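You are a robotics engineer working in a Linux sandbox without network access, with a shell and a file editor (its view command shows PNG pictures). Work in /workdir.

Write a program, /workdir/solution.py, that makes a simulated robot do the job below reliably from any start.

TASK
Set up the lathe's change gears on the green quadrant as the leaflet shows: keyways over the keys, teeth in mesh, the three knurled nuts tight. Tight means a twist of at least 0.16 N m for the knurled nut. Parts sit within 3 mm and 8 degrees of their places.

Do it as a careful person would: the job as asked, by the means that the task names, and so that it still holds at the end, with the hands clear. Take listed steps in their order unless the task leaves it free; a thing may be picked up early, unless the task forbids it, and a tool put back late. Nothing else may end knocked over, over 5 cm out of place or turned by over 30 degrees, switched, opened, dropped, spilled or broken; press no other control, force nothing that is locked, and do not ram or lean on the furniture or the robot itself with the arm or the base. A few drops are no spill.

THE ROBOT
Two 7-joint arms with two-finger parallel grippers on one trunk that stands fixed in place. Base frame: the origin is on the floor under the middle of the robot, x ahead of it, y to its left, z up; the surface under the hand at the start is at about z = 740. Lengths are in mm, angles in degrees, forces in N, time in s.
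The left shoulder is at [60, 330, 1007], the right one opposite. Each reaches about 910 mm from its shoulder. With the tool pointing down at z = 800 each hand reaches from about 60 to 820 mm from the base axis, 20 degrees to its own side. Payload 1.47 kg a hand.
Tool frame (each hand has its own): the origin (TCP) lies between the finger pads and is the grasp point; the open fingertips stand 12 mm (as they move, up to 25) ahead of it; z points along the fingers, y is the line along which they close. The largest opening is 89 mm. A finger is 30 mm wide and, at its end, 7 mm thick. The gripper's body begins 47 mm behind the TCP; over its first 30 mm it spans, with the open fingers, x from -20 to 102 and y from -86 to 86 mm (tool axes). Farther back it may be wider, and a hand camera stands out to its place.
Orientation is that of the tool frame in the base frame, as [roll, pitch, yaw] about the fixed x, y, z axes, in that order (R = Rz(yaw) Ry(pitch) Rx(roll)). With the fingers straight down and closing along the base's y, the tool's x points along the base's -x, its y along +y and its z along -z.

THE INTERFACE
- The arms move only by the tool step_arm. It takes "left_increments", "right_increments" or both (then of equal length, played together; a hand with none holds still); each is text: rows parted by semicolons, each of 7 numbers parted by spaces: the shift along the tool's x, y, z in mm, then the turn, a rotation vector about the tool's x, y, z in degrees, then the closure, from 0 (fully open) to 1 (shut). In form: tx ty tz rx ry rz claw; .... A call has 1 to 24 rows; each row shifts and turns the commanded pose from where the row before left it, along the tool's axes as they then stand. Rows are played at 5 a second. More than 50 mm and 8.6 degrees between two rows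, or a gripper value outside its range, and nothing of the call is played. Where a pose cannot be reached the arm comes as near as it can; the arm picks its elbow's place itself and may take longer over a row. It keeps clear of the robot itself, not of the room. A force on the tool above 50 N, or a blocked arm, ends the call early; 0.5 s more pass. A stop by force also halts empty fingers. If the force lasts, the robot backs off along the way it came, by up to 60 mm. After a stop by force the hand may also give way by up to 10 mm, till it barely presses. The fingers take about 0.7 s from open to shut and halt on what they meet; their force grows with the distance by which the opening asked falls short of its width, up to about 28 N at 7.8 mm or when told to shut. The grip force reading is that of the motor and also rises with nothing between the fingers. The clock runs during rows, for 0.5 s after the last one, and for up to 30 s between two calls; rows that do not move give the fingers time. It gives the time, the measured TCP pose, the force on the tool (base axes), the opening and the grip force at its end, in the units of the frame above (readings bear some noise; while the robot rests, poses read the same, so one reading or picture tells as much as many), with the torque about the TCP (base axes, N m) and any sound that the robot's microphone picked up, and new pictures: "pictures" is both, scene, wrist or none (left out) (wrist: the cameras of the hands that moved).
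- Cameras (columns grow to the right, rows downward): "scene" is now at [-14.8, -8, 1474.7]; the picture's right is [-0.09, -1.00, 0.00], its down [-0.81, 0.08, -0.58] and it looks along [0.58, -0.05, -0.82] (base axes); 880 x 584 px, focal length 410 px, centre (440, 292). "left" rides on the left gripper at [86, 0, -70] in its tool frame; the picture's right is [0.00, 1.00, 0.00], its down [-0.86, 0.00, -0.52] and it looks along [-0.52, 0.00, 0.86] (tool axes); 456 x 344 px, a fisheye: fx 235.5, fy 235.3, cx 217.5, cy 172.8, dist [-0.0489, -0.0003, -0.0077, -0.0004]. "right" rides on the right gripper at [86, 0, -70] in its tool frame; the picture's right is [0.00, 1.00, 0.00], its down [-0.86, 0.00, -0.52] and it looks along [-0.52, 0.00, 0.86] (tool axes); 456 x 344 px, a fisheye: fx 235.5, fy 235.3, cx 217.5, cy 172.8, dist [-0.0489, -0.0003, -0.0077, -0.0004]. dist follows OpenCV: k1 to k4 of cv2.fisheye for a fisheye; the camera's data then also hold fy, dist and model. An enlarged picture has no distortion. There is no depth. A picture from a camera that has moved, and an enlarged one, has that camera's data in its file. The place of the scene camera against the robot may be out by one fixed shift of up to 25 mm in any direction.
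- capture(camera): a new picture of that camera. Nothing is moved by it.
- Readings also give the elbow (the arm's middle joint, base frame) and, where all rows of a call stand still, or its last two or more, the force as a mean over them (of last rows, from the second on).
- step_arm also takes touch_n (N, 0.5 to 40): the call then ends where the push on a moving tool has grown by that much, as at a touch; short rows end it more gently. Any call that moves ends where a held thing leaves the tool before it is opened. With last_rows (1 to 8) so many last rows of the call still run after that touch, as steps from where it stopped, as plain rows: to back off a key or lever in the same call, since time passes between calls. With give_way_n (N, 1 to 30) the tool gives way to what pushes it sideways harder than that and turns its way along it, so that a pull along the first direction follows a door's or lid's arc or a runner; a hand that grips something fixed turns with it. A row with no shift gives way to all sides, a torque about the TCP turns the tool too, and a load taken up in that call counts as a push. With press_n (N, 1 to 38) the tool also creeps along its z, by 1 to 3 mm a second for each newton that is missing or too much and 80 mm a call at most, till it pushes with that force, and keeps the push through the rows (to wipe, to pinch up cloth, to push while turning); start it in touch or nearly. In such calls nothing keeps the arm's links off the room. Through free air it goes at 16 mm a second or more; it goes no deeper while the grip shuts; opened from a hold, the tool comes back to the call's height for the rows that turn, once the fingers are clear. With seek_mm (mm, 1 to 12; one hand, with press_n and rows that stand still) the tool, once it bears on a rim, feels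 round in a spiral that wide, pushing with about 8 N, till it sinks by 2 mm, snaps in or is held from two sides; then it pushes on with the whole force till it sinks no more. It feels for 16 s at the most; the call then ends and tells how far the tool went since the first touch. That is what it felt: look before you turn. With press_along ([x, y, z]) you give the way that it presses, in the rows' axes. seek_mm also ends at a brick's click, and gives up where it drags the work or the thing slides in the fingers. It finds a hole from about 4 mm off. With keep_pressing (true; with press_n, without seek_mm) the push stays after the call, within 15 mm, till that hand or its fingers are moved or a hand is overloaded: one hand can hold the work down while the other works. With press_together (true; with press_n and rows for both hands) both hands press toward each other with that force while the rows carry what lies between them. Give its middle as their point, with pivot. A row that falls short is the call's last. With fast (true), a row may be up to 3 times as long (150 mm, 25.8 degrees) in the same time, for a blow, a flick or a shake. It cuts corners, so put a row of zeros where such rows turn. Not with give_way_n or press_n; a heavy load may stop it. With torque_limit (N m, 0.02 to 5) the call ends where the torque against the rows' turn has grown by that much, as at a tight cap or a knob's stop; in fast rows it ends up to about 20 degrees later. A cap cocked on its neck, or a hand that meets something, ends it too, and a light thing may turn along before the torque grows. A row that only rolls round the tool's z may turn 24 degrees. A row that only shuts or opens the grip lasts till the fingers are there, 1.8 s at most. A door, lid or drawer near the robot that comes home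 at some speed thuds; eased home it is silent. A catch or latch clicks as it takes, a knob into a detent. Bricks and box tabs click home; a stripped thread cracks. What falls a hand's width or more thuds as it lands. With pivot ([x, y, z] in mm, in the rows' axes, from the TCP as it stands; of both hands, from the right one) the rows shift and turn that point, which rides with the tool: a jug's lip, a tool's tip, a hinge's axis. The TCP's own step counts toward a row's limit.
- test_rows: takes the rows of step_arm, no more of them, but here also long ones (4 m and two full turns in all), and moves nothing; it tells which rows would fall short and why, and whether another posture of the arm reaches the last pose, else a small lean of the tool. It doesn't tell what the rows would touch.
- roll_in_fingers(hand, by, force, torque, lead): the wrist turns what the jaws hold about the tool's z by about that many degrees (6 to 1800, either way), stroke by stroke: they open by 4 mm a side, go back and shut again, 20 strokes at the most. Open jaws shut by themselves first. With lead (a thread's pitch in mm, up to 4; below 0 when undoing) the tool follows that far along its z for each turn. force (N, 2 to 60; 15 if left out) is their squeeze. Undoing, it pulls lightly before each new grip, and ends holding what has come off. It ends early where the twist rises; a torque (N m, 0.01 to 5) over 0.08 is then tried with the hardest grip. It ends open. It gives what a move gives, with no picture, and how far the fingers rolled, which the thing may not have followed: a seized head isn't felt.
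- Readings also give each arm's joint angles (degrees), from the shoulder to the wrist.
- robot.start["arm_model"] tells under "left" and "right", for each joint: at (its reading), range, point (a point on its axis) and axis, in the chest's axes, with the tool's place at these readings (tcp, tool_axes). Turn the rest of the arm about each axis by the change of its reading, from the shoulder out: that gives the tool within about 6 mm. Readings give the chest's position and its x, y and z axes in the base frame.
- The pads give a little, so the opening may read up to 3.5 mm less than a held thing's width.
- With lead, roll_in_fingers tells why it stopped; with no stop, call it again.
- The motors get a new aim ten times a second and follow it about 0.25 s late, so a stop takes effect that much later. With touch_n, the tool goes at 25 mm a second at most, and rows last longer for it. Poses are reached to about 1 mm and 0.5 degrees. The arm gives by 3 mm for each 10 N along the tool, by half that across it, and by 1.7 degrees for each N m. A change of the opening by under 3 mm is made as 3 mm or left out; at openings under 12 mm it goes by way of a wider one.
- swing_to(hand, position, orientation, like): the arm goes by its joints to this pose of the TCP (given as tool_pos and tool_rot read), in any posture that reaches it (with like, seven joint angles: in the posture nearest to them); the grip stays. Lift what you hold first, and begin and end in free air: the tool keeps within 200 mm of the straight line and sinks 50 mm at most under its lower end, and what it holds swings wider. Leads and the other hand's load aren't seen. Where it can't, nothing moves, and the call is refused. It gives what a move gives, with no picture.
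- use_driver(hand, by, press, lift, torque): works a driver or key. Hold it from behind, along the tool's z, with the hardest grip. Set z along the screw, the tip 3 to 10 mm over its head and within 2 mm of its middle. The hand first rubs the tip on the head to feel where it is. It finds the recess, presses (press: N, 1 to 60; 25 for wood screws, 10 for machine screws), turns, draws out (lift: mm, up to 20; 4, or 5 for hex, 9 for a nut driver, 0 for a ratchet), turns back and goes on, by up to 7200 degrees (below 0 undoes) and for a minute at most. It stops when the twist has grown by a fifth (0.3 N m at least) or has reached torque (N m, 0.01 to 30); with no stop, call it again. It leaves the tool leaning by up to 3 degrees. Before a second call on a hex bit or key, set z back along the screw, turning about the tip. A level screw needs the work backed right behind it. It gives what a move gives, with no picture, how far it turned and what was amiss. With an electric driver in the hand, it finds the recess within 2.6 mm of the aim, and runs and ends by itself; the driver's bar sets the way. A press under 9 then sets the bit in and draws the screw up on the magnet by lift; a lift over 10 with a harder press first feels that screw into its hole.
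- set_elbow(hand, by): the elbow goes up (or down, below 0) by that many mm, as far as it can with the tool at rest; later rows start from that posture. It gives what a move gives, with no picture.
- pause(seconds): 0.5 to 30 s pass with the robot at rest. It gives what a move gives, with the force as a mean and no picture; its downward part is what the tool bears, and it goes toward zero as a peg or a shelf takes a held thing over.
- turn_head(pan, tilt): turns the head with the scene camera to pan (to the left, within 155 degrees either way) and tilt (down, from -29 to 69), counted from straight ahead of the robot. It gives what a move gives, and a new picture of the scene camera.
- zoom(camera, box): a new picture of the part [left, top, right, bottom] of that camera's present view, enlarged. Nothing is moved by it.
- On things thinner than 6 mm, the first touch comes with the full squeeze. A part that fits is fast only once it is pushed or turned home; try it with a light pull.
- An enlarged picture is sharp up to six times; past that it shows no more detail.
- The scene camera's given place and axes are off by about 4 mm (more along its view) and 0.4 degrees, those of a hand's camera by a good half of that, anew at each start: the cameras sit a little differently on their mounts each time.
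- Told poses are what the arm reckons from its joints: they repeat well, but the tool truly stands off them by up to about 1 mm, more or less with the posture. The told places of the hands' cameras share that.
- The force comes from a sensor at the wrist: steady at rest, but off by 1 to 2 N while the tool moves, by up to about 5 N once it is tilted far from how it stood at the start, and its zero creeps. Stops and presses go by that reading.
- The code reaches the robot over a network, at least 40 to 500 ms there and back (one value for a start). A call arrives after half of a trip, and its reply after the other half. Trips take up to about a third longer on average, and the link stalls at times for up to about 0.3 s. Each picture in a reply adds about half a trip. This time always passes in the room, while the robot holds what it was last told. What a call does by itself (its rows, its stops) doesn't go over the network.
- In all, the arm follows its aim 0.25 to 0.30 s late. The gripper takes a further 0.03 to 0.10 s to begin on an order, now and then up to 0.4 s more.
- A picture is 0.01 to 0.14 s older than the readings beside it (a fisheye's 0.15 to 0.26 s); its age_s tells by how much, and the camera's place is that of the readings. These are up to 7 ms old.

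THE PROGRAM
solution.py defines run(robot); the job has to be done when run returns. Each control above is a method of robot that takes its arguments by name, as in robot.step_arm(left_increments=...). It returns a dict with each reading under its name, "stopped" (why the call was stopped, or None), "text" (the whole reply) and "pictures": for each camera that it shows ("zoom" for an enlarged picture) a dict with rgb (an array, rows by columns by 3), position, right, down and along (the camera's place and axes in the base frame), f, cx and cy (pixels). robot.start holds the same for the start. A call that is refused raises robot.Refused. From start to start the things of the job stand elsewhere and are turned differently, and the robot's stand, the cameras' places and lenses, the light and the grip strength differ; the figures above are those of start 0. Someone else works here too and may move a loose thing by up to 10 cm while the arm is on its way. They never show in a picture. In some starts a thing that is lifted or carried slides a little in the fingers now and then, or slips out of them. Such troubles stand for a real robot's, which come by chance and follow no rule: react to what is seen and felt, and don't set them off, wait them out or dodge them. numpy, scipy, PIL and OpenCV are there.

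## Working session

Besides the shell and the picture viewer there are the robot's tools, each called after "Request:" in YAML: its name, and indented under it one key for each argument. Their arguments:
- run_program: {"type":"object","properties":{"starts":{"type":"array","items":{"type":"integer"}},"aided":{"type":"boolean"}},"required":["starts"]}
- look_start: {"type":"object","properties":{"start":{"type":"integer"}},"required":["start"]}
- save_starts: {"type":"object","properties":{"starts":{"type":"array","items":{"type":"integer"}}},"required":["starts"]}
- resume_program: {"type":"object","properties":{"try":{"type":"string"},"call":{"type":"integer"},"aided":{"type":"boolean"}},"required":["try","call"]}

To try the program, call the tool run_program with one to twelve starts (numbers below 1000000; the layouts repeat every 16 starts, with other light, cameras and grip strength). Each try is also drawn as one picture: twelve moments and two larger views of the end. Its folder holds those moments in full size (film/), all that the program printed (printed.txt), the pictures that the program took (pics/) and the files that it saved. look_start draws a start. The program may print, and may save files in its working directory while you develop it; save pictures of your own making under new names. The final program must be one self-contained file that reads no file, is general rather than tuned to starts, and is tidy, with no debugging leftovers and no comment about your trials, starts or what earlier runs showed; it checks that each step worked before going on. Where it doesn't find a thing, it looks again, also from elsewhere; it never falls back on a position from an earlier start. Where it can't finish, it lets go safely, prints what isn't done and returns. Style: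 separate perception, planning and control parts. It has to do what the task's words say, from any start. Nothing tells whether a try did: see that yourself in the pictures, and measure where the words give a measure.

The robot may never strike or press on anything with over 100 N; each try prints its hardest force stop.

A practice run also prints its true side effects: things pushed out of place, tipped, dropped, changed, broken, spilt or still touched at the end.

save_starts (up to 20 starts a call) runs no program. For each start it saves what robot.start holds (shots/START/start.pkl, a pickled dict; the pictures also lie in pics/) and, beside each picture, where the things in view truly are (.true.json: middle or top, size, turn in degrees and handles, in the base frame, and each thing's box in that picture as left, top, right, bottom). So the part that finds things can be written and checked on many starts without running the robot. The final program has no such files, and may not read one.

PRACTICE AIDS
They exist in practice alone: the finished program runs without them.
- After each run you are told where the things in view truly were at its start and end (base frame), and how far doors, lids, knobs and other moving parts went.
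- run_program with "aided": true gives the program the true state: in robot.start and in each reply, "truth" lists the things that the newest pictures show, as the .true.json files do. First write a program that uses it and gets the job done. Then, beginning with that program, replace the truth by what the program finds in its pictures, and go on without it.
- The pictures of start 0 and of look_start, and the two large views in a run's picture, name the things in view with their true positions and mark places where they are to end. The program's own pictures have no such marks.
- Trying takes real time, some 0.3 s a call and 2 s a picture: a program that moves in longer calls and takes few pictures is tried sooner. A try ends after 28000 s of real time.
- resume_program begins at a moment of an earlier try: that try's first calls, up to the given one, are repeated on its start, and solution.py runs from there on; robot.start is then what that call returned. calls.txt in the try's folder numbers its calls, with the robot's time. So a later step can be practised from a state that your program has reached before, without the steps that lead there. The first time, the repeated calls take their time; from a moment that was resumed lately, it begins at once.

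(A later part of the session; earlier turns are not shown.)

```bash
cd /workdir && ls runs/021_start32 | grep -v '^f[0-9]' ; cat runs/021_start32/printed.txt | tail -20; grep -n "STEP 9" -A60 runs/021_start32/log.txt | cut -c1-230 | head -75
```

```text
calls.txt
film
film.png
log.txt
pics
printed.txt
solution.py
state0.pkl
state1.pkl
state10.pkl
state11.pkl
state2.pkl
state3.pkl
state4.pkl
state5.pkl
state6.pkl
state7.pkl
state8.pkl
state9.pkl
Not done: the parts on stud 2 don't sit as the leaflet shows.
376:STEP 9 knurled nut on stud 1 call 481
377-    #482 927 r sw [682.3 -51.7 842. ] h160.1 t0.1 e1.3 dq3 w 60.9 
378-    #485 932 r sw [ 641.9 -165.5  840.9] h160.3 t0.1 e0.8 dq1 w 60.9 
379-  inspect 0.3s knurled nut [633.7 -99.  761.5] f056_insp [633.1 -98.1 753.7] h360.0 t1.8 q0.53 TRUE d[ 0.3 -0.   0.2] h279 t0
380-  plan_mount 0.1s ('[633.3 -98.  782. ] h120.0 t0.0', array([ 0. ,  0. , 20.8]), 4.5, 4)
381-    #488 936 r 1r [ 641.9 -165.4  841.3] h160.0 t0.1 F [0.0, 0.5, -0.6] Mz 0.01 w 33.9 el -199 j7 -160   
382-    #489 938 r sw [633.5 -97.7 811.2] h120.0 t0.2 e0.4 dq0 w 33.9 
383-    #491 942 r 8r{'touch_n': 5.0} [633.7 -98.3 781.6] h120.0 t0.3 F [0.2, 0.4, -0.6] Mz 0.0 w 33.9 el -174 j7 -114   
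384-    #492 944 r 1r [633.6 -98.3 781.7] h120.0 t0.2 F [0.2, 0.3, -0.5] Mz 0.0 w 24.4 el -174 j7 -114   
385-    #493 945 r 5r [632.9 -98.4 797.1] h120.0 t0.2 F [0.1, 0.3, -1.1] Mz 0.01 w 24.4 el -178 j7 -114   
386-    #494 947 r 4r [633.1 -98.1 815.4] h120.0 t0.2 F [0.0, 0.5, -1.1] Mz 0.0 w 24.4 el -181 j7 -113   
387-    #495 949 r sw [585.1  23.4 842.6] h179.9 t0.2 e0.7 dq4 w 24.4 
388-  held 0.1s f057_held [-0.2  0.2 -0.2] [ 0.   0.7 -0. ] q0.53
389-  stack 0.1s f058_stack [540.3  23.4 768. ] h179.5 t0.0 d [0.4 0.6 0. ] q0.49
390-    #499 954 r 7r [539.   22.7 832.5] h180.3 t0.0 F [0.2, 0.5, -1.0] Mz 0.01 w 24.4 el -163 j7 -156   
391-    #500 956 r 5r{'touch_n': 3} [540.4  22.8 827.2] h180.2 t0.1 F [-0.3, 0.4, -0.7] Mz -0.02 w 24.4 el -162 j7 -156   stopped in row 4 (right hand): the force on the tool changed by as much as was asked; the commanded pose now
392-    #501 959 r 12r{'press_n': 7, 'give_way_n': 1} [540.4  22.8 827.1] h180.1 t0.1 F [0.4, 0.1, 5.7] Mz -0.02 w 24.4 el -162 j7 -156   
393-    #502 963 r 14r{'press_n': 4, 'give_way_n': 1} [540.3  22.6 826.5] h70.3 t0.1 F [0.0, 0.3, 3.2] Mz 0.02 w 24.4 el -134 j7 -53   
394-    #503 966 r 12r{'press_n': 1, 'give_way_n': 1} [540.4  22.7 826.5] h70.3 t0.0 F [-0.6, -0.2, 1.7] Mz 0.01 w 24.4 el -134 j7 -53   
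395-    #504 967 r 1r [540.1  22.6 825.2] h70.3 t0.0 F [0.2, 0.5, -0.8] Mz 0.01 w 33.1 el -134 j7 -53   
396-    #505 969 r 4r [540.1  22.2 847.3] h70.3 t0.0 F [0.1, 0.4, -0.7] Mz 0.0 w 33.1 el -140 j7 -52   
397-    #506 973 r sw [570.8 -36.9 870.2] h179.9 t0.0 e0.6 dq5 w 33.1 
398-    #509 977 r sw [570.5  83.1 870. ] h179.9 t0.1 e0.4 dq1 w 33.1 
399-  on_stud 0.4s f059_on [540.3  23.  798.6] h179.5 t0.8 q0.52 TRUE d[ 0.4 -0.  -0.9] h232 t0
400-    #512 981 r sw [540.6  23.3 847. ] h179.9 t0.1 e0.6 dq5 w 33.1 
401-    #514 985 r 7r{'touch_n': 5.0} [540.1  22.4 825.1] h179.9 t0.4 F [-0.1, 0.5, -0.6] Mz 0.0 w 33.1 el -154 j7 -158   
402-    #515 1005 r roll_in_fingers{'by': 360, 'torque': 0.24, 'lead': 1.25} [539.8  22.7 824.5] h0.0 t0.4 F [-0.1, 0.3, -0.9] Mz 0.01 w 37.7 el -142 j7 19 360.0  
403-    #516 1006 r 3r{'touch_n': 5.0} [539.8  22.6 825.2] h360.0 t0.1 F [0.0, 0.4, -1.0] Mz 0.0 w 37.7 el -143 j7 19   
404-    #517 1035 r roll_in_fingers{'by': 360, 'torque': 0.24, 'lead': 1.25} [540.7  22.9 824.7] h359.6 t0.6 F [-0.1, 0.3, -1.1] Mz 0.0 w 36.8 el -179 j7 29 360.0  
405-    #518 1036 r 3r{'touch_n': 5.0} [540.7  22.8 824.7] h359.6 t0.3 F [0.0, 0.4, -0.9] Mz 0.01 w 36.8 el -180 j7 29   
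406-    #519 1064 r roll_in_fingers{'by': 360, 'torque': 0.24, 'lead': 1.25} [540.3  23.  822.9] h359.3 t0.5 F [0.3, 0.1, -1.0] Mz 0.01 w 37.7 el -196 j7 34 360.0  
407-    #520 1066 r 3r{'touch_n': 5.0} [540.2  22.7 826.2] h359.3 t0.1 F [-0.1, 0.0, -1.1] Mz 0.02 w 37.7 el -197 j7 34   
408-    #521 1094 r roll_in_fingers{'by': 360, 'torque': 0.24, 'lead': 1.25} [539.7  22.8 825.3] h359.1 t0.4 F [0.0, 0.4, -1.3] Mz 0.01 w 37.7 el -206 j7 37 360.0  
409-    #522 1096 r 3r{'touch_n': 5.0} [540.6  22.8 825.4] h359.1 t0.1 F [0.2, 0.3, -1.2] Mz 0.01 w 37.7 el -207 j7 36   
410-    #523 1124 r roll_in_fingers{'by': 360, 'torque': 0.24, 'lead': 1.25} [540.6  22.6 824.4] h359.1 t0.6 F [0.0, 0.4, -1.1] Mz 0.02 w 37.7 el -213 j7 37 360.0  
411-    #524 1125 r 3r{'touch_n': 5.0} [540.7  22.6 825.3] h359.1 t0.2 F [0.0, 0.2, -1.1] Mz 0.01 w 37.7 el -212 j7 38   
412-    #525 1140 r roll_in_fingers{'by': 360, 'torque': 0.24, 'lead': 1.25} [540.2  22.3 824.7] h290.0 t0.1 F [0.3, -0.1, -1.1] Mz 0.01 w 37.7 el -192 j7 102 107.0  the twist at the wrist rose to the torque asked for
413-    #526 1142 r 4r [540.2  22.4 846.6] h290.0 t0.1 F [0.0, 0.1, -1.2] Mz 0.01 w 37.7 el -197 j7 102   
414-    #527 1149 r sw [571.1 -36.3 869.5] h180.1 t0.1 e1.0 dq5 w 37.7 
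415-    #530 1152 r sw [570.4  84.  869.7] h180.0 t0.3 e0.7 dq2 w 37.7 
416-  on_stud 0.3s f060_on [540.2  22.9 792.2] h179.5 t1.1 q0.50 TRUE d[ 0.3 -0.1 -0.3] h95 t0
417-STEP 10 knurled nut on stud 2 call 532
418-    #533 1162 r sw [ 482.7 -152.   841.7] h200.1 t0.3 e0.9 dq1 w 37.7 
419-    #536 1165 r sw [ 523.5 -265.6  841.4] h200.1 t0.1 e0.3 dq1 w 37.7 
420-  inspect 0.7s knurled nut [ 474.5 -219.4  761.5] f061_insp [ 474.  -218.3  754.1] h360.0 t1.2 q0.52 TRUE d[ 0.2 -0.3  0.6] h235 t0
421-  plan_mount 0.1s ('[ 474.2 -218.3  782.4] h90.0 t0.0', array([ 0. ,  0. , 20.8]), 4.5, 4)
422-    #539 1170 r 1r [ 523.4 -265.2  841.4] h200.0 t0.1 F [-0.1, 0.2, -1.3] Mz 0.02 w 33.6 el -208 j7 145   
423-    #540 1176 r sw [ 474.4 -217.5  811. ] h90.1 t0.1 e0.9 dq5 w 33.6 
424-    #542 1179 r 8r{'touch_n': 5.0} [ 474.2 -218.5  782.3] h90.0 t0.0 F [-0.1, 0.2, -1.3] Mz 0.02 w 33.6 el -199 j7 -101   
425-    #543 1181 r 1r [ 474.1 -218.4  782.4] h90.0 t0.1 F [-0.3, 0.3, -1.1] Mz 0.02 w 24.9 el -199 j7 -101   
426-    #544 1182 r 5r [ 473.6 -218.8  797.2] h90.0 t0.1 F [0.0, 0.5, -1.9] Mz 0.01 w 24.9 el -209 j7 -99   
427-    #545 1184 r 4r [ 473.7 -218.5  815.1] h90.0 t0.1 F [0.2, 0.2, -1.9] Mz 0.01 w 24.9 el -221 j7 -96   
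428-    #546 1187 r sw [585.3 -19.8 842.3] h180.1 t0.1 e0.5 dq2 w 24.9 
429-  held 0.1s f062_held [-0.   0.2  0.1] [ 0.1  1.  -0.1] q0.60
430-  stack 0.2s f063_stack [540.2 -20.4 768. ] h180.0 t0.0 d [-0.  -0.2  0. ] q0.51
431-    #550 1192 r 7r [539.8 -20.6 832.8] h180.0 t0.1 F [0.0, 0.0, -1.6] Mz 0.01 w 24.9 el -173 j7 -162   
432-    #551 1193 r 5r{'touch_n': 3} [540.1 -20.6 827.6] h180.0 t0.1 F [-0.3, 0.1, -1.0] Mz 0.03 w 24.9 el -168 j7 -163   stopped in row 4 (right hand): the force on the tool changed by as much as was asked; the commanded pose now
433-    #552 1197 r 12r{'press_n': 7, 'give_way_n': 1} [540.1 -20.6 827.6] h180.0 t0.1 F [-0.9, -0.6, 7.6] Mz 0.03 w 24.9 el -168 j7 -162   
434-    #553 1200 r 14r{'press_n': 4, 'give_way_n': 1} [540.1 -20.7 827.1] h70.3 t0.2 F [-0.6, 0.7, 4.3] Mz 0.04 w 24.9 el -137 j7 -60   
435-    #554 1204 r 12r{'press_n': 1, 'give_way_n': 1} [540.1 -20.6 827.1] h70.3 t0.3 F [-0.6, -0.4, 1.4] Mz 0.04 w 24.9 el -137 j7 -60   
436-    #555 1205 r 1r [540.  -20.8 826. ] h69.8 t0.3 F [-0.1, 0.3, -1.0] Mz 0.02 w 33.6 el -136 j7 -59   
```

```bash
cd /workdir && grep -h "roll_in" runs/021_start*/log.txt | grep -v "^$" | awk 'length>0' | grep -i "torque" | grep -v "None$" | sed -e "s/{'by.*1.25}//" | cut -c1-260 | awk '{ if (index($0,"twist")||index($0,"limit")||index($0,"rose")) print }' | head -40
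```

```text
    #525 1140 r roll_in_fingers [540.2  22.3 824.7] h290.0 t0.1 F [0.3, -0.1, -1.1] Mz 0.01 w 37.7 el -192 j7 102 107.0  the twist at the wrist rose to the torque asked for
    #576 1378 r roll_in_fingers [539.9 -20.8 824.3] h276.2 t0.4 F [0.1, 0.7, -1.1] Mz 0.01 w 37.7 el -206 j7 111 107.0  the twist at the wrist rose to the torque asked for
    #649 1655 r roll_in_fingers [539.5 -64.9 824.6] h276.7 t0.2 F [0.3, 1.3, -0.9] Mz 0.01 w 37.7 el -211 j7 103 106.0  the twist at the wrist rose to the torque asked for
    #488 1070 l roll_in_fingers [589.3  23.6 824.5] h280.9 t0.4 F [0.0, 0.9, -0.9] Mz 0.01 w 37.4 el 253 j7 -42 134.0  the twist at the wrist rose to the torque asked for
    #543 1308 r roll_in_fingers [589.9 -20.3 825. ] h15.1 t0.1 F [-0.4, -0.8, 1.2] Mz -0.01 w 37.4 el -230 j7 17 153.0  the twist at the wrist rose to the torque asked for
    #594 1531 r roll_in_fingers [589.4 -63.9 824.7] h231.7 t0.3 F [-0.2, -0.6, 1.3] Mz 0.0 w 37.4 el -198 j7 145 100.0  the twist at the wrist rose to the torque asked for
    #616 1465 l roll_in_fingers [540.1  23.6 825.4] h281.0 t0.7 F [1.3, 0.0, -0.2] Mz -0.02 w 37.5 el 263 j7 -39 118.0  the twist at the wrist rose to the torque asked for
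    #674 1719 r roll_in_fingers [539.7 -20.4 824.9] h276.3 t0.2 F [0.5, 0.9, 0.3] Mz 0.02 w 37.5 el -207 j7 111 106.0  the twist at the wrist rose to the torque asked for
    #727 1968 r roll_in_fingers [539.7 -63.5 824.5] h272.6 t0.2 F [0.4, 1.2, 0.6] Mz 0.03 w 37.5 el -207 j7 107 100.0  the twist at the wrist rose to the torque asked for
    #546 1170 r roll_in_fingers [590.  -76.5 826.1] h269.7 t0.1 F [0.3, -0.3, 0.1] Mz 0.01 w 37.6 el -216 j7 109 101.0  the twist at the wrist rose to the torque asked for
    #597 1407 r roll_in_fingers [ 590.5 -120.   825.5] h254.5 t0.1 F [0.1, 0.2, 0.3] Mz 0.0 w 37.6 el -226 j7 119 106.0  the twist at the wrist rose to the torque asked for
    #649 1637 r roll_in_fingers [ 590.7 -164.3  824.4] h243.7 t0.1 F [0.9, 0.1, -0.1] Mz 0.03 w 37.6 el -228 j7 122 111.0  the twist at the wrist rose to the torque asked for
    #495 1137 r roll_in_fingers [640.2 -27.7 825.2] h247.5 t0.1 F [-0.1, 0.7, 0.0] Mz 0.02 w 37.6 el -182 j7 132 100.0  the twist at the wrist rose to the torque asked for
    #545 1366 r roll_in_fingers [640.2 -71.2 824.8] h24.5 t0.4 F [-0.1, 0.8, -0.1] Mz 0.02 w 37.6 el -247 j7 2 134.0  the twist at the wrist rose to the torque asked for
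    #598 1603 r roll_in_fingers [ 640.  -115.6  825.3] h12.6 t0.1 F [-0.5, 0.8, -0.2] Mz 0.02 w 37.6 el -261 j7 9 143.0  the twist at the wrist rose to the torque asked for
    #509 976 l roll_in_fingers [589.4  24.1 825.4] h290.2 t0.3 F [-0.6, -0.6, 0.2] Mz 0.0 w 37.4 el 249 j7 -33 107.0  the twist at the wrist rose to the torque asked for
    #564 1194 r roll_in_fingers [589.2 -20.3 825.2] h270.3 t0.1 F [0.0, -0.4, 1.1] Mz 0.02 w 37.4 el -193 j7 113 105.0  the twist at the wrist rose to the torque asked for
    #638 1466 r roll_in_fingers [588.8 -64.3 825.1] h264.7 t0.4 F [0.2, -0.4, 1.2] Mz 0.02 w 37.4 el -210 j7 114 100.0  the twist at the wrist rose to the torque asked for
```

```bash
cd /workdir && grep -E "^STEP|on_stud|stack|VERIFY" runs/021_start32/log.txt | cut -c1-170; ls runs/021_start32/pics | tail -5
```

```text
STEP 0 keyed bush on stud 1 call 47
  stack 0.0s f013_stack [539.5  21.9 768. ] h180.1 t0.0 d [-0.5 -0.4 -0. ] q0.60
  on_stud 0.6s f014_on [539.5  21.8 768. ] h179.9 t0.3 q0.71 TRUE d[-0.6 -1.2  0. ] h180 t0
STEP 1 keyed bush on stud 2 call 78
  stack 0.0s f017_stack [540.4 -20.  768. ] h180.1 t0.0 d [ 0.9  1.4 -0. ] q0.68
  on_stud 0.7s f018_on [540.  -20.2 768. ] h180.4 t0.3 q0.73 TRUE d[-0.1 -0.1  0. ] h180 t0
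STEP 2 keyed bush on stud 3 call 110
  stack 0.0s f021_stack [539.4 -65.8 768. ] h180.1 t0.0 d [-0.6 -1.3  0. ] q0.53
  on_stud 0.7s f022_on [539.  -66.  767.8] h188.2 t0.2 q0.71 TRUE d[-0.1 -1.  -0.2] h188 t0
STEP 3 16-tooth steel gear on stud 1 call 144
  stack 0.1s f025_stack [540.   23.2 768. ] h180.5 t0.0 d [ 1.2  1.7 -0. ] q0.67
  on_stud 1.1s f026_on [540.   23.2 788. ] h180.7 t0.4 q0.71 TRUE d[-0.1  0.2 -0. ] h181 t1
  on_stud 1.0s f027_on [540.1  23.6 771.2] h183.9 t0.2 q0.70 TRUE d[0.2 0.6 0.2] h184 t0
  on_stud 0.9s f028_on [539.8  23.2 770.7] h180.0 t0.2 q0.65 TRUE d[ 0.9  0.2 -0.3] h180 t0
STEP 4 collar on stud 3 call 214
  stack 0.1s f031_stack [539.7 -64.3 768. ] h188.1 t0.0 d [-0.3 -0.1 -0. ] q0.71
  on_stud 0.8s f032_on [539.9 -64.4 789. ] h188.2 t1.0 q0.69 TRUE d[ 0.9 -0.4 -0. ] h188 t0
  on_stud 0.8s f033_on [539.9 -64.9 778.4] h194.1 t2.0 q0.60 TRUE d[0.8 0.3 0.4] h193 t0
  on_stud 0.8s f034_on [540.  -64.5 778.2] h186.9 t1.3 q0.66 TRUE d[0.1 0.6 0.2] h187 t0
  on_stud 0.8s f035_on [539.6 -64.3 770.9] h190.0 t2.1 q0.66 TRUE d[-0.2 -0.4 -0.1] h190 t0
STEP 5 27-tooth iron gear on stud 2 call 295
  stack 0.1s f038_stack [538.9 -21.5 768. ] h180.9 t0.0 d [-0.7 -1.4 -0. ] q0.65
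  on_stud 1.4s f039_on [538.9 -21.9 789.9] h180.7 t0.4 q0.59 TRUE d[-0.1 -1.9 -0.1] h181 t0
  on_stud 1.3s f040_on [539.  -21.9 770.9] h180.5 t0.4 q0.56 TRUE d[-0.1 -0.9 -0.1] h181 t0
STEP 6 collar on stud 1 call 344
  stack 0.1s f043_stack [538.8  21.6 768. ] h180.9 t0.0 d [-0.1  0.3  0. ] q0.63
  on_stud 1.0s f044_on [537.8  20.6 790.7] h181.8 t2.7 q0.65 TRUE d[-0.3 -1.7 -0.3] h182 t3
  on_stud 0.8s f045_on [538.6  21.9 780.9] h196.4 t1.3 q0.65 TRUE d[-0.3 -1.  -0.1] h196 t0
  on_stud 0.9s f046_on [539.   21.7 781.2] h180.4 t0.8 q0.63 TRUE d[ 0.  -1.3  0.2] h181 t0
STEP 7 20-tooth white gear on stud 2 call 403
  stack 0.1s f049_stack [539.1 -22.3 768. ] h180.3 t0.0 d [ 0.1 -0.8 -0. ] q0.42
  on_stud 1.0s f050_on [539.  -22.  781.1] h184.0 t0.3 q0.69 TRUE d[ 0.  -1.9  0.1] h184 t0
  on_stud 0.9s f051_on [538.4 -21.8 781.2] h179.9 t0.2 q0.68 TRUE d[-0.6 -1.7  0.2] h180 t0
STEP 8 24-tooth blue gear on stud 3 call 448
  stack 0.1s f054_stack [540.1 -64.7 768. ] h189.5 t0.0 d [1.5 1.3 0. ] q0.70
  on_stud 1.0s f055_on [540.  -64.7 781.2] h189.4 t0.1 q0.66 TRUE d[0.  0.3 0.2] h189 t0
STEP 9 knurled nut on stud 1 call 481
  stack 0.1s f058_stack [540.3  23.4 768. ] h179.5 t0.0 d [0.4 0.6 0. ] q0.49
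  on_stud 0.4s f059_on [540.3  23.  798.6] h179.5 t0.8 q0.52 TRUE d[ 0.4 -0.  -0.9] h232 t0
  on_stud 0.3s f060_on [540.2  22.9 792.2] h179.5 t1.1 q0.50 TRUE d[ 0.3 -0.1 -0.3] h95 t0
STEP 10 knurled nut on stud 2 call 532
  stack 0.2s f063_stack [540.2 -20.4 768. ] h180.0 t0.0 d [-0.  -0.2  0. ] q0.51
  on_stud 0.4s f064_on [539.8 -20.6 798.8] h180.0 t1.3 q0.49 TRUE d[-0.   0.4 -0.7] h214 t0
  on_stud 0.4s f065_on [539.6 -20.8 792.3] h180.0 t1.5 q0.51 TRUE d[-0.2  0.2 -0.2] h80 t0
STEP 11 knurled nut on stud 3 call 584
  stack 0.2s f069_stack [540.  -64.9 768. ] h189.1 t0.0 d [ 0.3  0.2 -0. ] q0.67
  on_stud 0.4s f070_on [539.7 -65.  798.8] h189.1 t1.6 q0.50 TRUE d[-0.1  0.1 -0.7] h96 t0
  on_stud 0.4s f071_on [539.6 -65.3 792.1] h189.1 t1.6 q0.50 TRUE d[-0.2 -0.2 -0.4] h322 t0
  stack 0.3s f072_stack [539.9  22.7 768. ] h178.7 t0.0 d [ 0.4  0.5 -0. ] q0.34
  stack 0.4s f073_stack [540.  -20.7 768. ] h181.2 t0.0 d [ 0.5  0.3 -0. ] q0.32
  stack 0.4s f074_stack [540. -65. 768.] h189.1 t0.0 d [0.4 0.3 0. ] q0.47
VERIFY knurled nut on stud 1 0.4:0.17 1.2:0.14 1.7:0.14 2.2:0.15 2.7:0.14 3.6:0.12 4.2:0.13 4.5:0.12 5.4:0.05 5.9:0.04 6.5:0.07 7.2:0.10
VERIFY knurled nut on stud 2 0.1:0.20
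VERIFY knurled nut on stud 3 0.5:0.11 1.0:0.13 1.8:0.12 2.2:0.11 3.0:0.10 3.4:0.09 4.3:0.05 4.7:0.06 5.1:0.08 6.0:0.10 6.3:0.12 7.0:0.14
728_zoom.png
731_zoom.json
731_zoom.png
734_zoom.json
734_zoom.png
```

```bash
cd /workdir && grep -E "^STEP|on_stud|stack|VERIFY" runs/021_start35/log.txt | cut -c1-170 | head -40
```

```text
STEP 0 keyed bush on stud 1 call 47
  stack 0.0s f013_stack [590.8  23.6 768. ] h179.8 t0.0 d [ 0.7 -0.3 -0. ] q0.59
  on_stud 0.6s f014_on [590.7  23.7 767.7] h180.0 t0.4 q0.70 TRUE d[ 0.7  0.6 -0.3] h180 t0
STEP 1 keyed bush on stud 2 call 80
  stack 0.0s f017_stack [589.2 -19.3 768. ] h179.8 t0.0 d [-1.3  0.2 -0. ] q0.64
  on_stud 0.6s f018_on [588.6 -19.6 768. ] h180.6 t0.4 q0.75 TRUE d[-0.4  0.5 -0. ] h181 t0
STEP 2 keyed bush on stud 3 call 116
  stack 0.0s f021_stack [590.3 -64.1 768. ] h179.8 t0.0 d [ 1.9 -0.2  0. ] q0.51
  on_stud 0.8s f022_on [590.4 -63.7 767.4] h188.1 t0.5 q0.69 TRUE d[ 1.3  1.2 -0.6] h188 t0
STEP 3 16-tooth steel gear on stud 1 call 151
  stack 0.1s f025_stack [588.5  23.4 768. ] h180.4 t0.0 d [-2.2 -0.4 -0. ] q0.68
  on_stud 1.0s f026_on [588.5  23.9 787.8] h180.3 t0.8 q0.68 TRUE d[-0.6  0.9 -0.2] h180 t1
  on_stud 1.0s f027_on [588.8  24.1 771.1] h183.0 t0.1 q0.70 TRUE d[-1.2  0.1  0.1] h183 t0
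  on_stud 0.9s f028_on [588.1  23.9 771.3] h180.1 t0.2 q0.67 TRUE d[-0.8  0.9  0.3] h180 t0
STEP 4 collar on stud 3 call 220
  stack 0.1s f031_stack [588.4 -64.  768. ] h187.8 t0.0 d [ 0.6 -0.4 -0. ] q0.68
  on_stud 0.8s f032_on [588.  -63.1 790.2] h187.7 t0.7 q0.71 TRUE d[-1.   0.9  0.2] h188 t0
  on_stud 0.8s f033_on [588.6 -63.8 771.1] h190.1 t2.1 q0.69 TRUE d[-1.2  0.2  0.1] h190 t0
STEP 5 27-tooth iron gear on stud 2 call 264
  stack 0.1s f036_stack [590.3 -19.8 768. ] h180.9 t0.0 d [ 1.5 -0.3 -0. ] q0.64
  on_stud 1.2s f037_on [590.3 -20.1 789.8] h180.9 t1.1 q0.58 TRUE d[ 1.2  0.8 -0.2] h181 t1
  on_stud 1.2s f038_on [590.3 -19.5 770.8] h181.2 t0.6 q0.55 TRUE d[ 1.3  0.4 -0.2] h181 t0
STEP 6 collar on stud 1 call 314
  stack 0.1s f041_stack [590.3  23.9 768. ] h177.7 t0.0 d [-0.2  0.2 -0. ] q0.60
  on_stud 0.5s f042_on None
  on_stud 0.5s f043_on None
  on_stud 0.5s f044_on None
  on_stud 0.5s f045_on None
STEP 6 collar on stud 1 call 373
  on_stud 0.5s f048_on None
  on_stud 0.5s f049_on None
STEP 6 collar on stud 1 call 408
  on_stud 0.5s f052_on None
  on_stud 0.5s f053_on None
STEP 6 collar on stud 1 call 486
  on_stud 0.5s f056_on None
  on_stud 0.5s f057_on None
STEP 6 collar on stud 1 call 567
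  on_stud 0.5s f060_on None
  on_stud 0.4s f061_on None
```

```bash
cd /workdir/runs/021_start32 && python3 -c "
import cv2,numpy as np
ims=[cv2.imread(f) for f in ['f046_on.jpg','f072_stack.jpg']]
a=cv2.imread('f058_stack.jpg'); b=cv2.imread('f043_stack.jpg')
ims.append(np.hstack([b,a]))
cv2.imwrite('/workdir/my/v1.jpg',np.vstack(ims))
"; sed -n '/^STEP 6/,/^STEP 9/p' log.txt | cut -c1-200 | grep -v " sw "
```

```text
STEP 6 collar on stud 1 call 344
  inspect 1.3s collar [627.6  14.2 766. ] f041_insp [626.5  13.4 760.9] h180.2 t0.8 q0.56 TRUE d[-0.5 -1.6 -0.1] h180 t0
  plan_mount 0.1s ('[626.5  13.4 787.7] h270.2 t0.0', array([ 0. ,  0. , 21.8]), 4.5, 4)
    #351 691 l 1r [635.5  80.9 846.4] h200.1 t0.1 F [-0.1, -0.5, 0.7] Mz 0.01 w 33.9 el 185 j7 -149   
    #354 697 l 7r{'touch_n': 5.0} [627.2  14.3 787.6] h270.6 t0.3 F [-0.2, -0.6, 0.9] Mz 0.0 w 33.9 el 153 j7 -75   
    #355 698 l 1r [627.2  14.3 787.7] h270.6 t0.3 F [-0.1, -0.7, 1.1] Mz 0.0 w 25.2 el 153 j7 -75   
    #356 700 l 5r [627.   14.  802.6] h270.6 t0.3 F [-0.2, -0.5, 0.4] Mz 0.0 w 25.2 el 155 j7 -74   
    #357 702 l 3r [627.4  14.4 816.8] h270.6 t0.3 F [0.1, -0.2, 0.3] Mz 0.0 w 25.2 el 158 j7 -74   
  held 0.2s f042_held [ 0.4 -0.7 -0.6] [0.  0.  0.3] q0.79
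  stack 0.1s f043_stack [538.8  21.6 768. ] h180.9 t0.0 d [-0.1  0.3  0. ] q0.63
    #362 708 l 6r [537.3  22.5 829.7] h271.0 t0.1 F [-0.2, -0.3, 0.8] Mz -0.01 w 25.2 el 162 j7 -73   
    #363 710 l 8r{'touch_n': 3} [538.2  21.2 817.3] h271.4 t0.1 F [0.0, -0.4, 1.4] Mz 0.0 w 25.2 el 158 j7 -73   stopped in row 7 (left hand): the force on the tool changed by as much as was asked; th
    #364 714 l 12r{'press_n': 7, 'give_way_n': 1} [538.6  21.  817.3] h271.4 t0.2 F [-0.7, -0.9, 6.9] Mz 0.01 w 25.2 el 159 j7 -73   
    #365 717 l 12r{'press_n': 1, 'give_way_n': 1} [537.6  21.  818. ] h271.4 t0.6 F [-0.1, -0.6, 0.7] Mz 0.0 w 25.2 el 159 j7 -73   
    #366 718 l 1r [537.6  21.4 817.9] h271.4 t0.6 F [-0.3, -0.6, 0.7] Mz 0.0 w 34.5 el 160 j7 -73   
    #367 720 l 4r [537.8  21.7 834.6] h271.4 t0.6 F [-0.1, -0.6, 0.5] Mz 0.0 w 34.5 el 166 j7 -72   
  on_stud 1.0s f044_on [537.8  20.6 790.7] h181.8 t2.7 q0.65 TRUE d[-0.3 -1.7 -0.3] h182 t3
    #374 731 l 1r [587.6 -24.6 870.2] h200.0 t0.1 F [0.0, -0.5, 0.7] Mz 0.01 w 19.7 el 151 j7 -140   
    #377 736 l 7r{'touch_n': 3} [537.8  20.6 822.6] h180.2 t0.1 F [0.1, -0.4, 0.7] Mz 0.0 w 19.7 el 166 j7 -163   
    #378 740 l 12r{'press_n': 20, 'give_way_n': 1} [538.8  19.8 815.4] h180.0 t1.1 F [-0.5, -0.6, 19.2] Mz -0.01 w 20.3 el 161 j7 -162   
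    #379 743 l 12r{'press_n': 1, 'give_way_n': 1} [535.   21.5 817.2] h180.0 t1.8 F [-0.2, -0.8, 0.8] Mz 0.0 w 19.7 el 163 j7 -161   
    #380 744 l 1r [534.8  21.6 816. ] h180.0 t1.8 F [-0.3, -0.6, 1.0] Mz 0.01 w 27.5 el 162 j7 -161   
    #381 746 l 4r [535.1  21.3 836.5] h180.1 t1.8 F [0.2, -1.0, 0.9] Mz 0.01 w 27.5 el 169 j7 -160   
  on_stud 0.8s f045_on [538.6  21.9 780.9] h196.4 t1.3 q0.65 TRUE d[-0.3 -1.  -0.1] h196 t0
  plan_mount 0.1s ('[538.7  22.  807.7] h246.4 t0.0', array([ 0. ,  0. , 21.8]), 4.5, 4)
    #388 755 l 1r [587.6 -24.7 870. ] h200.1 t0.2 F [0.1, -0.6, 1.1] Mz 0.0 w 33.6 el 150 j7 -140   
    #391 760 l 8r{'touch_n': 5.0} [538.3  21.7 807.8] h246.3 t0.1 F [-0.1, -0.7, 0.9] Mz 0.0 w 33.6 el 153 j7 -99   
    #392 762 l 1r [538.4  21.6 808. ] h246.3 t0.1 F [0.0, -0.7, 1.0] Mz -0.01 w 26.1 el 153 j7 -99   
    #393 764 l 4r{'torque_limit': 0.3} [538.4  21.3 808. ] h230.3 t0.1 F [0.3, -0.7, 0.8] Mz 0.0 w 26.1 el 161 j7 -114   
    #394 767 l 12r{'press_n': 6, 'give_way_n': 1} [538.7  21.2 808. ] h230.3 t0.1 F [-0.5, -0.7, 7.0] Mz 0.01 w 26.1 el 161 j7 -114   
    #395 770 l 12r{'press_n': 1, 'give_way_n': 1} [538.1  21.5 808. ] h230.4 t0.1 F [0.4, -1.0, 0.9] Mz 0.0 w 26.1 el 161 j7 -113   
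    #396 771 l 1r [538.1  21.6 808. ] h230.4 t0.1 F [0.3, -0.7, 1.0] Mz 0.0 w 33.9 el 161 j7 -113   
    #397 773 l 5r [538.1  21.6 833.4] h230.4 t0.1 F [0.0, -0.6, 1.1] Mz 0.0 w 33.9 el 170 j7 -112   
  on_stud 0.9s f046_on [539.   21.7 781.2] h180.4 t0.8 q0.63 TRUE d[ 0.  -1.3  0.2] h181 t0
STEP 7 20-tooth white gear on stud 2 call 403
  inspect 1.5s 20-tooth white gear [610.5  94.5 766. ] f047_insp [609.7  93.5 761.2] h179.8 t0.8 q0.48 TRUE d[-0.4 -1.6  0.2] h180 t0
  plan_mount 0.1s ('[609.6  93.4 783.7] h269.8 t0.0', array([ 0. ,  0. , 17.5]), 4.5, 4)
    #410 792 l 1r [618.1 161.1 846. ] h200.1 t0.0 F [0.0, -0.8, 0.8] Mz 0.0 w 52.8 el 207 j7 -158   
    #413 798 l 8r{'touch_n': 5.0} [609.3  93.1 782.9] h269.7 t0.1 F [-0.3, -0.6, 1.0] Mz 0.0 w 52.8 el 176 j7 -83   
    #414 800 l 1r [609.3  93.1 783.2] h269.8 t0.1 F [0.2, 0.0, 1.1] Mz -0.01 w 44.1 el 176 j7 -83   
    #415 802 l 5r [609.9  93.5 798.4] h269.8 t0.1 F [0.0, -1.0, 0.8] Mz 0.0 w 44.1 el 179 j7 -82   
    #416 804 l 4r [609.7  93.4 813.4] h269.8 t0.1 F [0.1, -0.5, 0.7] Mz 0.0 w 44.1 el 183 j7 -82   
  held 0.1s f048_held [-0.5 -0.6 -0.6] [-0.1  0.   0.5] q0.63
  stack 0.1s f049_stack [539.1 -22.3 768. ] h180.3 t0.0 d [ 0.1 -0.8 -0. ] q0.42
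    #422 811 l 7r [538.4 -23.1 826.4] h270.9 t0.1 F [-0.1, -0.8, 0.8] Mz 0.0 w 44.1 el 148 j7 -68   
    #423 814 l 9r{'touch_n': 3} [538.6 -23.4 813.2] h270.9 t0.1 F [0.1, 0.5, 1.6] Mz 0.0 w 44.1 el 145 j7 -69   stopped in row 7 (left hand): the force on the tool changed by as much as was asked; the
    #424 817 l 12r{'press_n': 7, 'give_way_n': 1} [538.9 -22.5 810.7] h271.0 t0.3 F [0.0, 0.1, 6.6] Mz 0.04 w 44.1 el 146 j7 -69   
    #425 820 l 12r{'press_n': 1, 'give_way_n': 1} [538.8 -22.2 810.8] h270.9 t0.6 F [-0.2, -0.7, 0.8] Mz 0.0 w 44.1 el 146 j7 -69   
    #426 822 l 1r [538.9 -22.2 810.8] h270.9 t0.6 F [-0.1, -0.8, 1.0] Mz 0.0 w 52.8 el 146 j7 -69   
    #427 823 l 4r [539.1 -21.7 830.3] h270.9 t0.6 F [0.1, -0.8, 1.0] Mz -0.01 w 52.8 el 152 j7 -68   
  on_stud 1.0s f050_on [539.  -22.  781.1] h184.0 t0.3 q0.69 TRUE d[ 0.  -1.9  0.1] h184 t0
  plan_mount 0.1s ('[539.  -21.9 806.6] h274.0 t0.0', array([ 0. ,  0. , 20.5]), 4.5, 4)
    #436 839 l 6r{'touch_n': 5.0} [539.6 -22.4 806.4] h273.9 t0.1 F [0.0, -0.4, 1.0] Mz -0.01 w 52.8 el 147 j7 -66   
    #437 841 l 1r [539.4 -22.2 806.4] h274.1 t0.2 F [-0.1, -0.7, 0.8] Mz -0.01 w 44.1 el 147 j7 -65   
    #438 843 l 3r{'torque_limit': 0.3} [539.2 -22.3 806.6] h270.0 t0.1 F [0.0, -2.0, 1.1] Mz 0.01 w 44.1 el 149 j7 -69   
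    #439 846 l 12r{'press_n': 6, 'give_way_n': 1} [539.4 -22.3 806.3] h270.2 t0.4 F [-0.5, -1.4, 5.9] Mz -0.01 w 44.1 el 148 j7 -68   
    #440 849 l 12r{'press_n': 1, 'give_way_n': 1} [538.6 -22.7 806.9] h270.1 t0.6 F [0.2, -0.4, 1.0] Mz 0.0 w 44.1 el 148 j7 -68   
    #441 850 l 1r [538.6 -22.7 806.8] h270.1 t0.6 F [-0.2, -0.5, 1.0] Mz 0.0 w 52.8 el 148 j7 -68   
    #442 852 l 4r [538.6 -22.7 822.8] h270.1 t0.6 F [-0.3, -0.6, 0.7] Mz 0.0 w 52.8 el 153 j7 -67   
  on_stud 0.9s f051_on [538.4 -21.8 781.2] h179.9 t0.2 q0.68 TRUE d[-0.6 -1.7  0.2] h180 t0
STEP 8 24-tooth blue gear on stud 3 call 448
    #452 870 l 1r [ 429.7  370.  1059.5] h290.0 t0.2 F [0.1, -0.8, 0.9] Mz 0.0 w 88.7 el 193 j7 -99   
  inspect 1.6s 24-tooth blue gear [ 606.1 -226.2  766. ] f052_insp [ 605.3 -225.1  760.8] h179.9 t0.1 q0.46 TRUE d[ 0.3 -0.1 -0.2] h180 t0
  plan_mount 0.1s ('[ 605.3 -225.1  782. ] h269.9 t0.0', array([ 0. ,  0. , 16.2]), 4.5, 4)
    #460 887 r 1r [ 613.8 -159.8  845.8] h200.2 t0.1 F [0.0, 0.3, -0.7] Mz 0.01 w 60.9 el -198 j7 160   
    #463 894 r 8r{'touch_n': 5.0} [ 604.6 -225.1  782. ] h269.7 t0.2 F [0.2, 0.4, -0.5] Mz 0.01 w 60.9 el -204 j7 81   
    #464 895 r 1r [ 604.7 -225.   782.2] h270.0 t0.2 F [0.2, 0.2, -0.5] Mz 0.0 w 51.9 el -204 j7 81   
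    #465 897 r 5r [ 604.4 -225.7  796.8] h270.0 t0.2 F [0.1, 0.4, -1.0] Mz 0.01 w 51.9 el -207 j7 81   
    #466 899 r 3r [ 604.8 -225.3  809.9] h270.0 t0.3 F [0.2, 0.5, -0.5] Mz 0.0 w 51.9 el -210 j7 82   
  held 0.1s f053_held [ 0.2  0.3 -0.2] [-0.3  0.1  0.5] q0.60
  stack 0.1s f054_stack [540.1 -64.7 768. ] h189.5 t0.0 d [1.5 1.3 0. ] q0.70
    #472 906 r 6r [539.4 -64.9 824.4] h280.2 t0.1 F [0.1, 0.5, -0.8] Mz 0.01 w 51.9 el -169 j7 90   
    #473 909 r 8r{'touch_n': 3} [540.  -64.7 807.1] h280.1 t0.1 F [0.2, 0.4, -0.7] Mz 0.01 w 51.9 el -164 j7 89   
    #474 910 r 1r [540.1 -64.6 807.3] h280.2 t0.2 F [0.2, 0.5, -0.5] Mz 0.01 w 60.9 el -164 j7 89   
    #475 912 r 4r [539.9 -64.9 825.6] h280.1 t0.2 F [0.3, 0.5, -0.6] Mz 0.01 w 60.9 el -170 j7 90   
  on_stud 1.0s f055_on [540.  -64.7 781.2] h189.4 t0.1 q0.66 TRUE d[0.  0.3 0.2] h189 t0
STEP 9 knurled nut on stud 1 call 481
```

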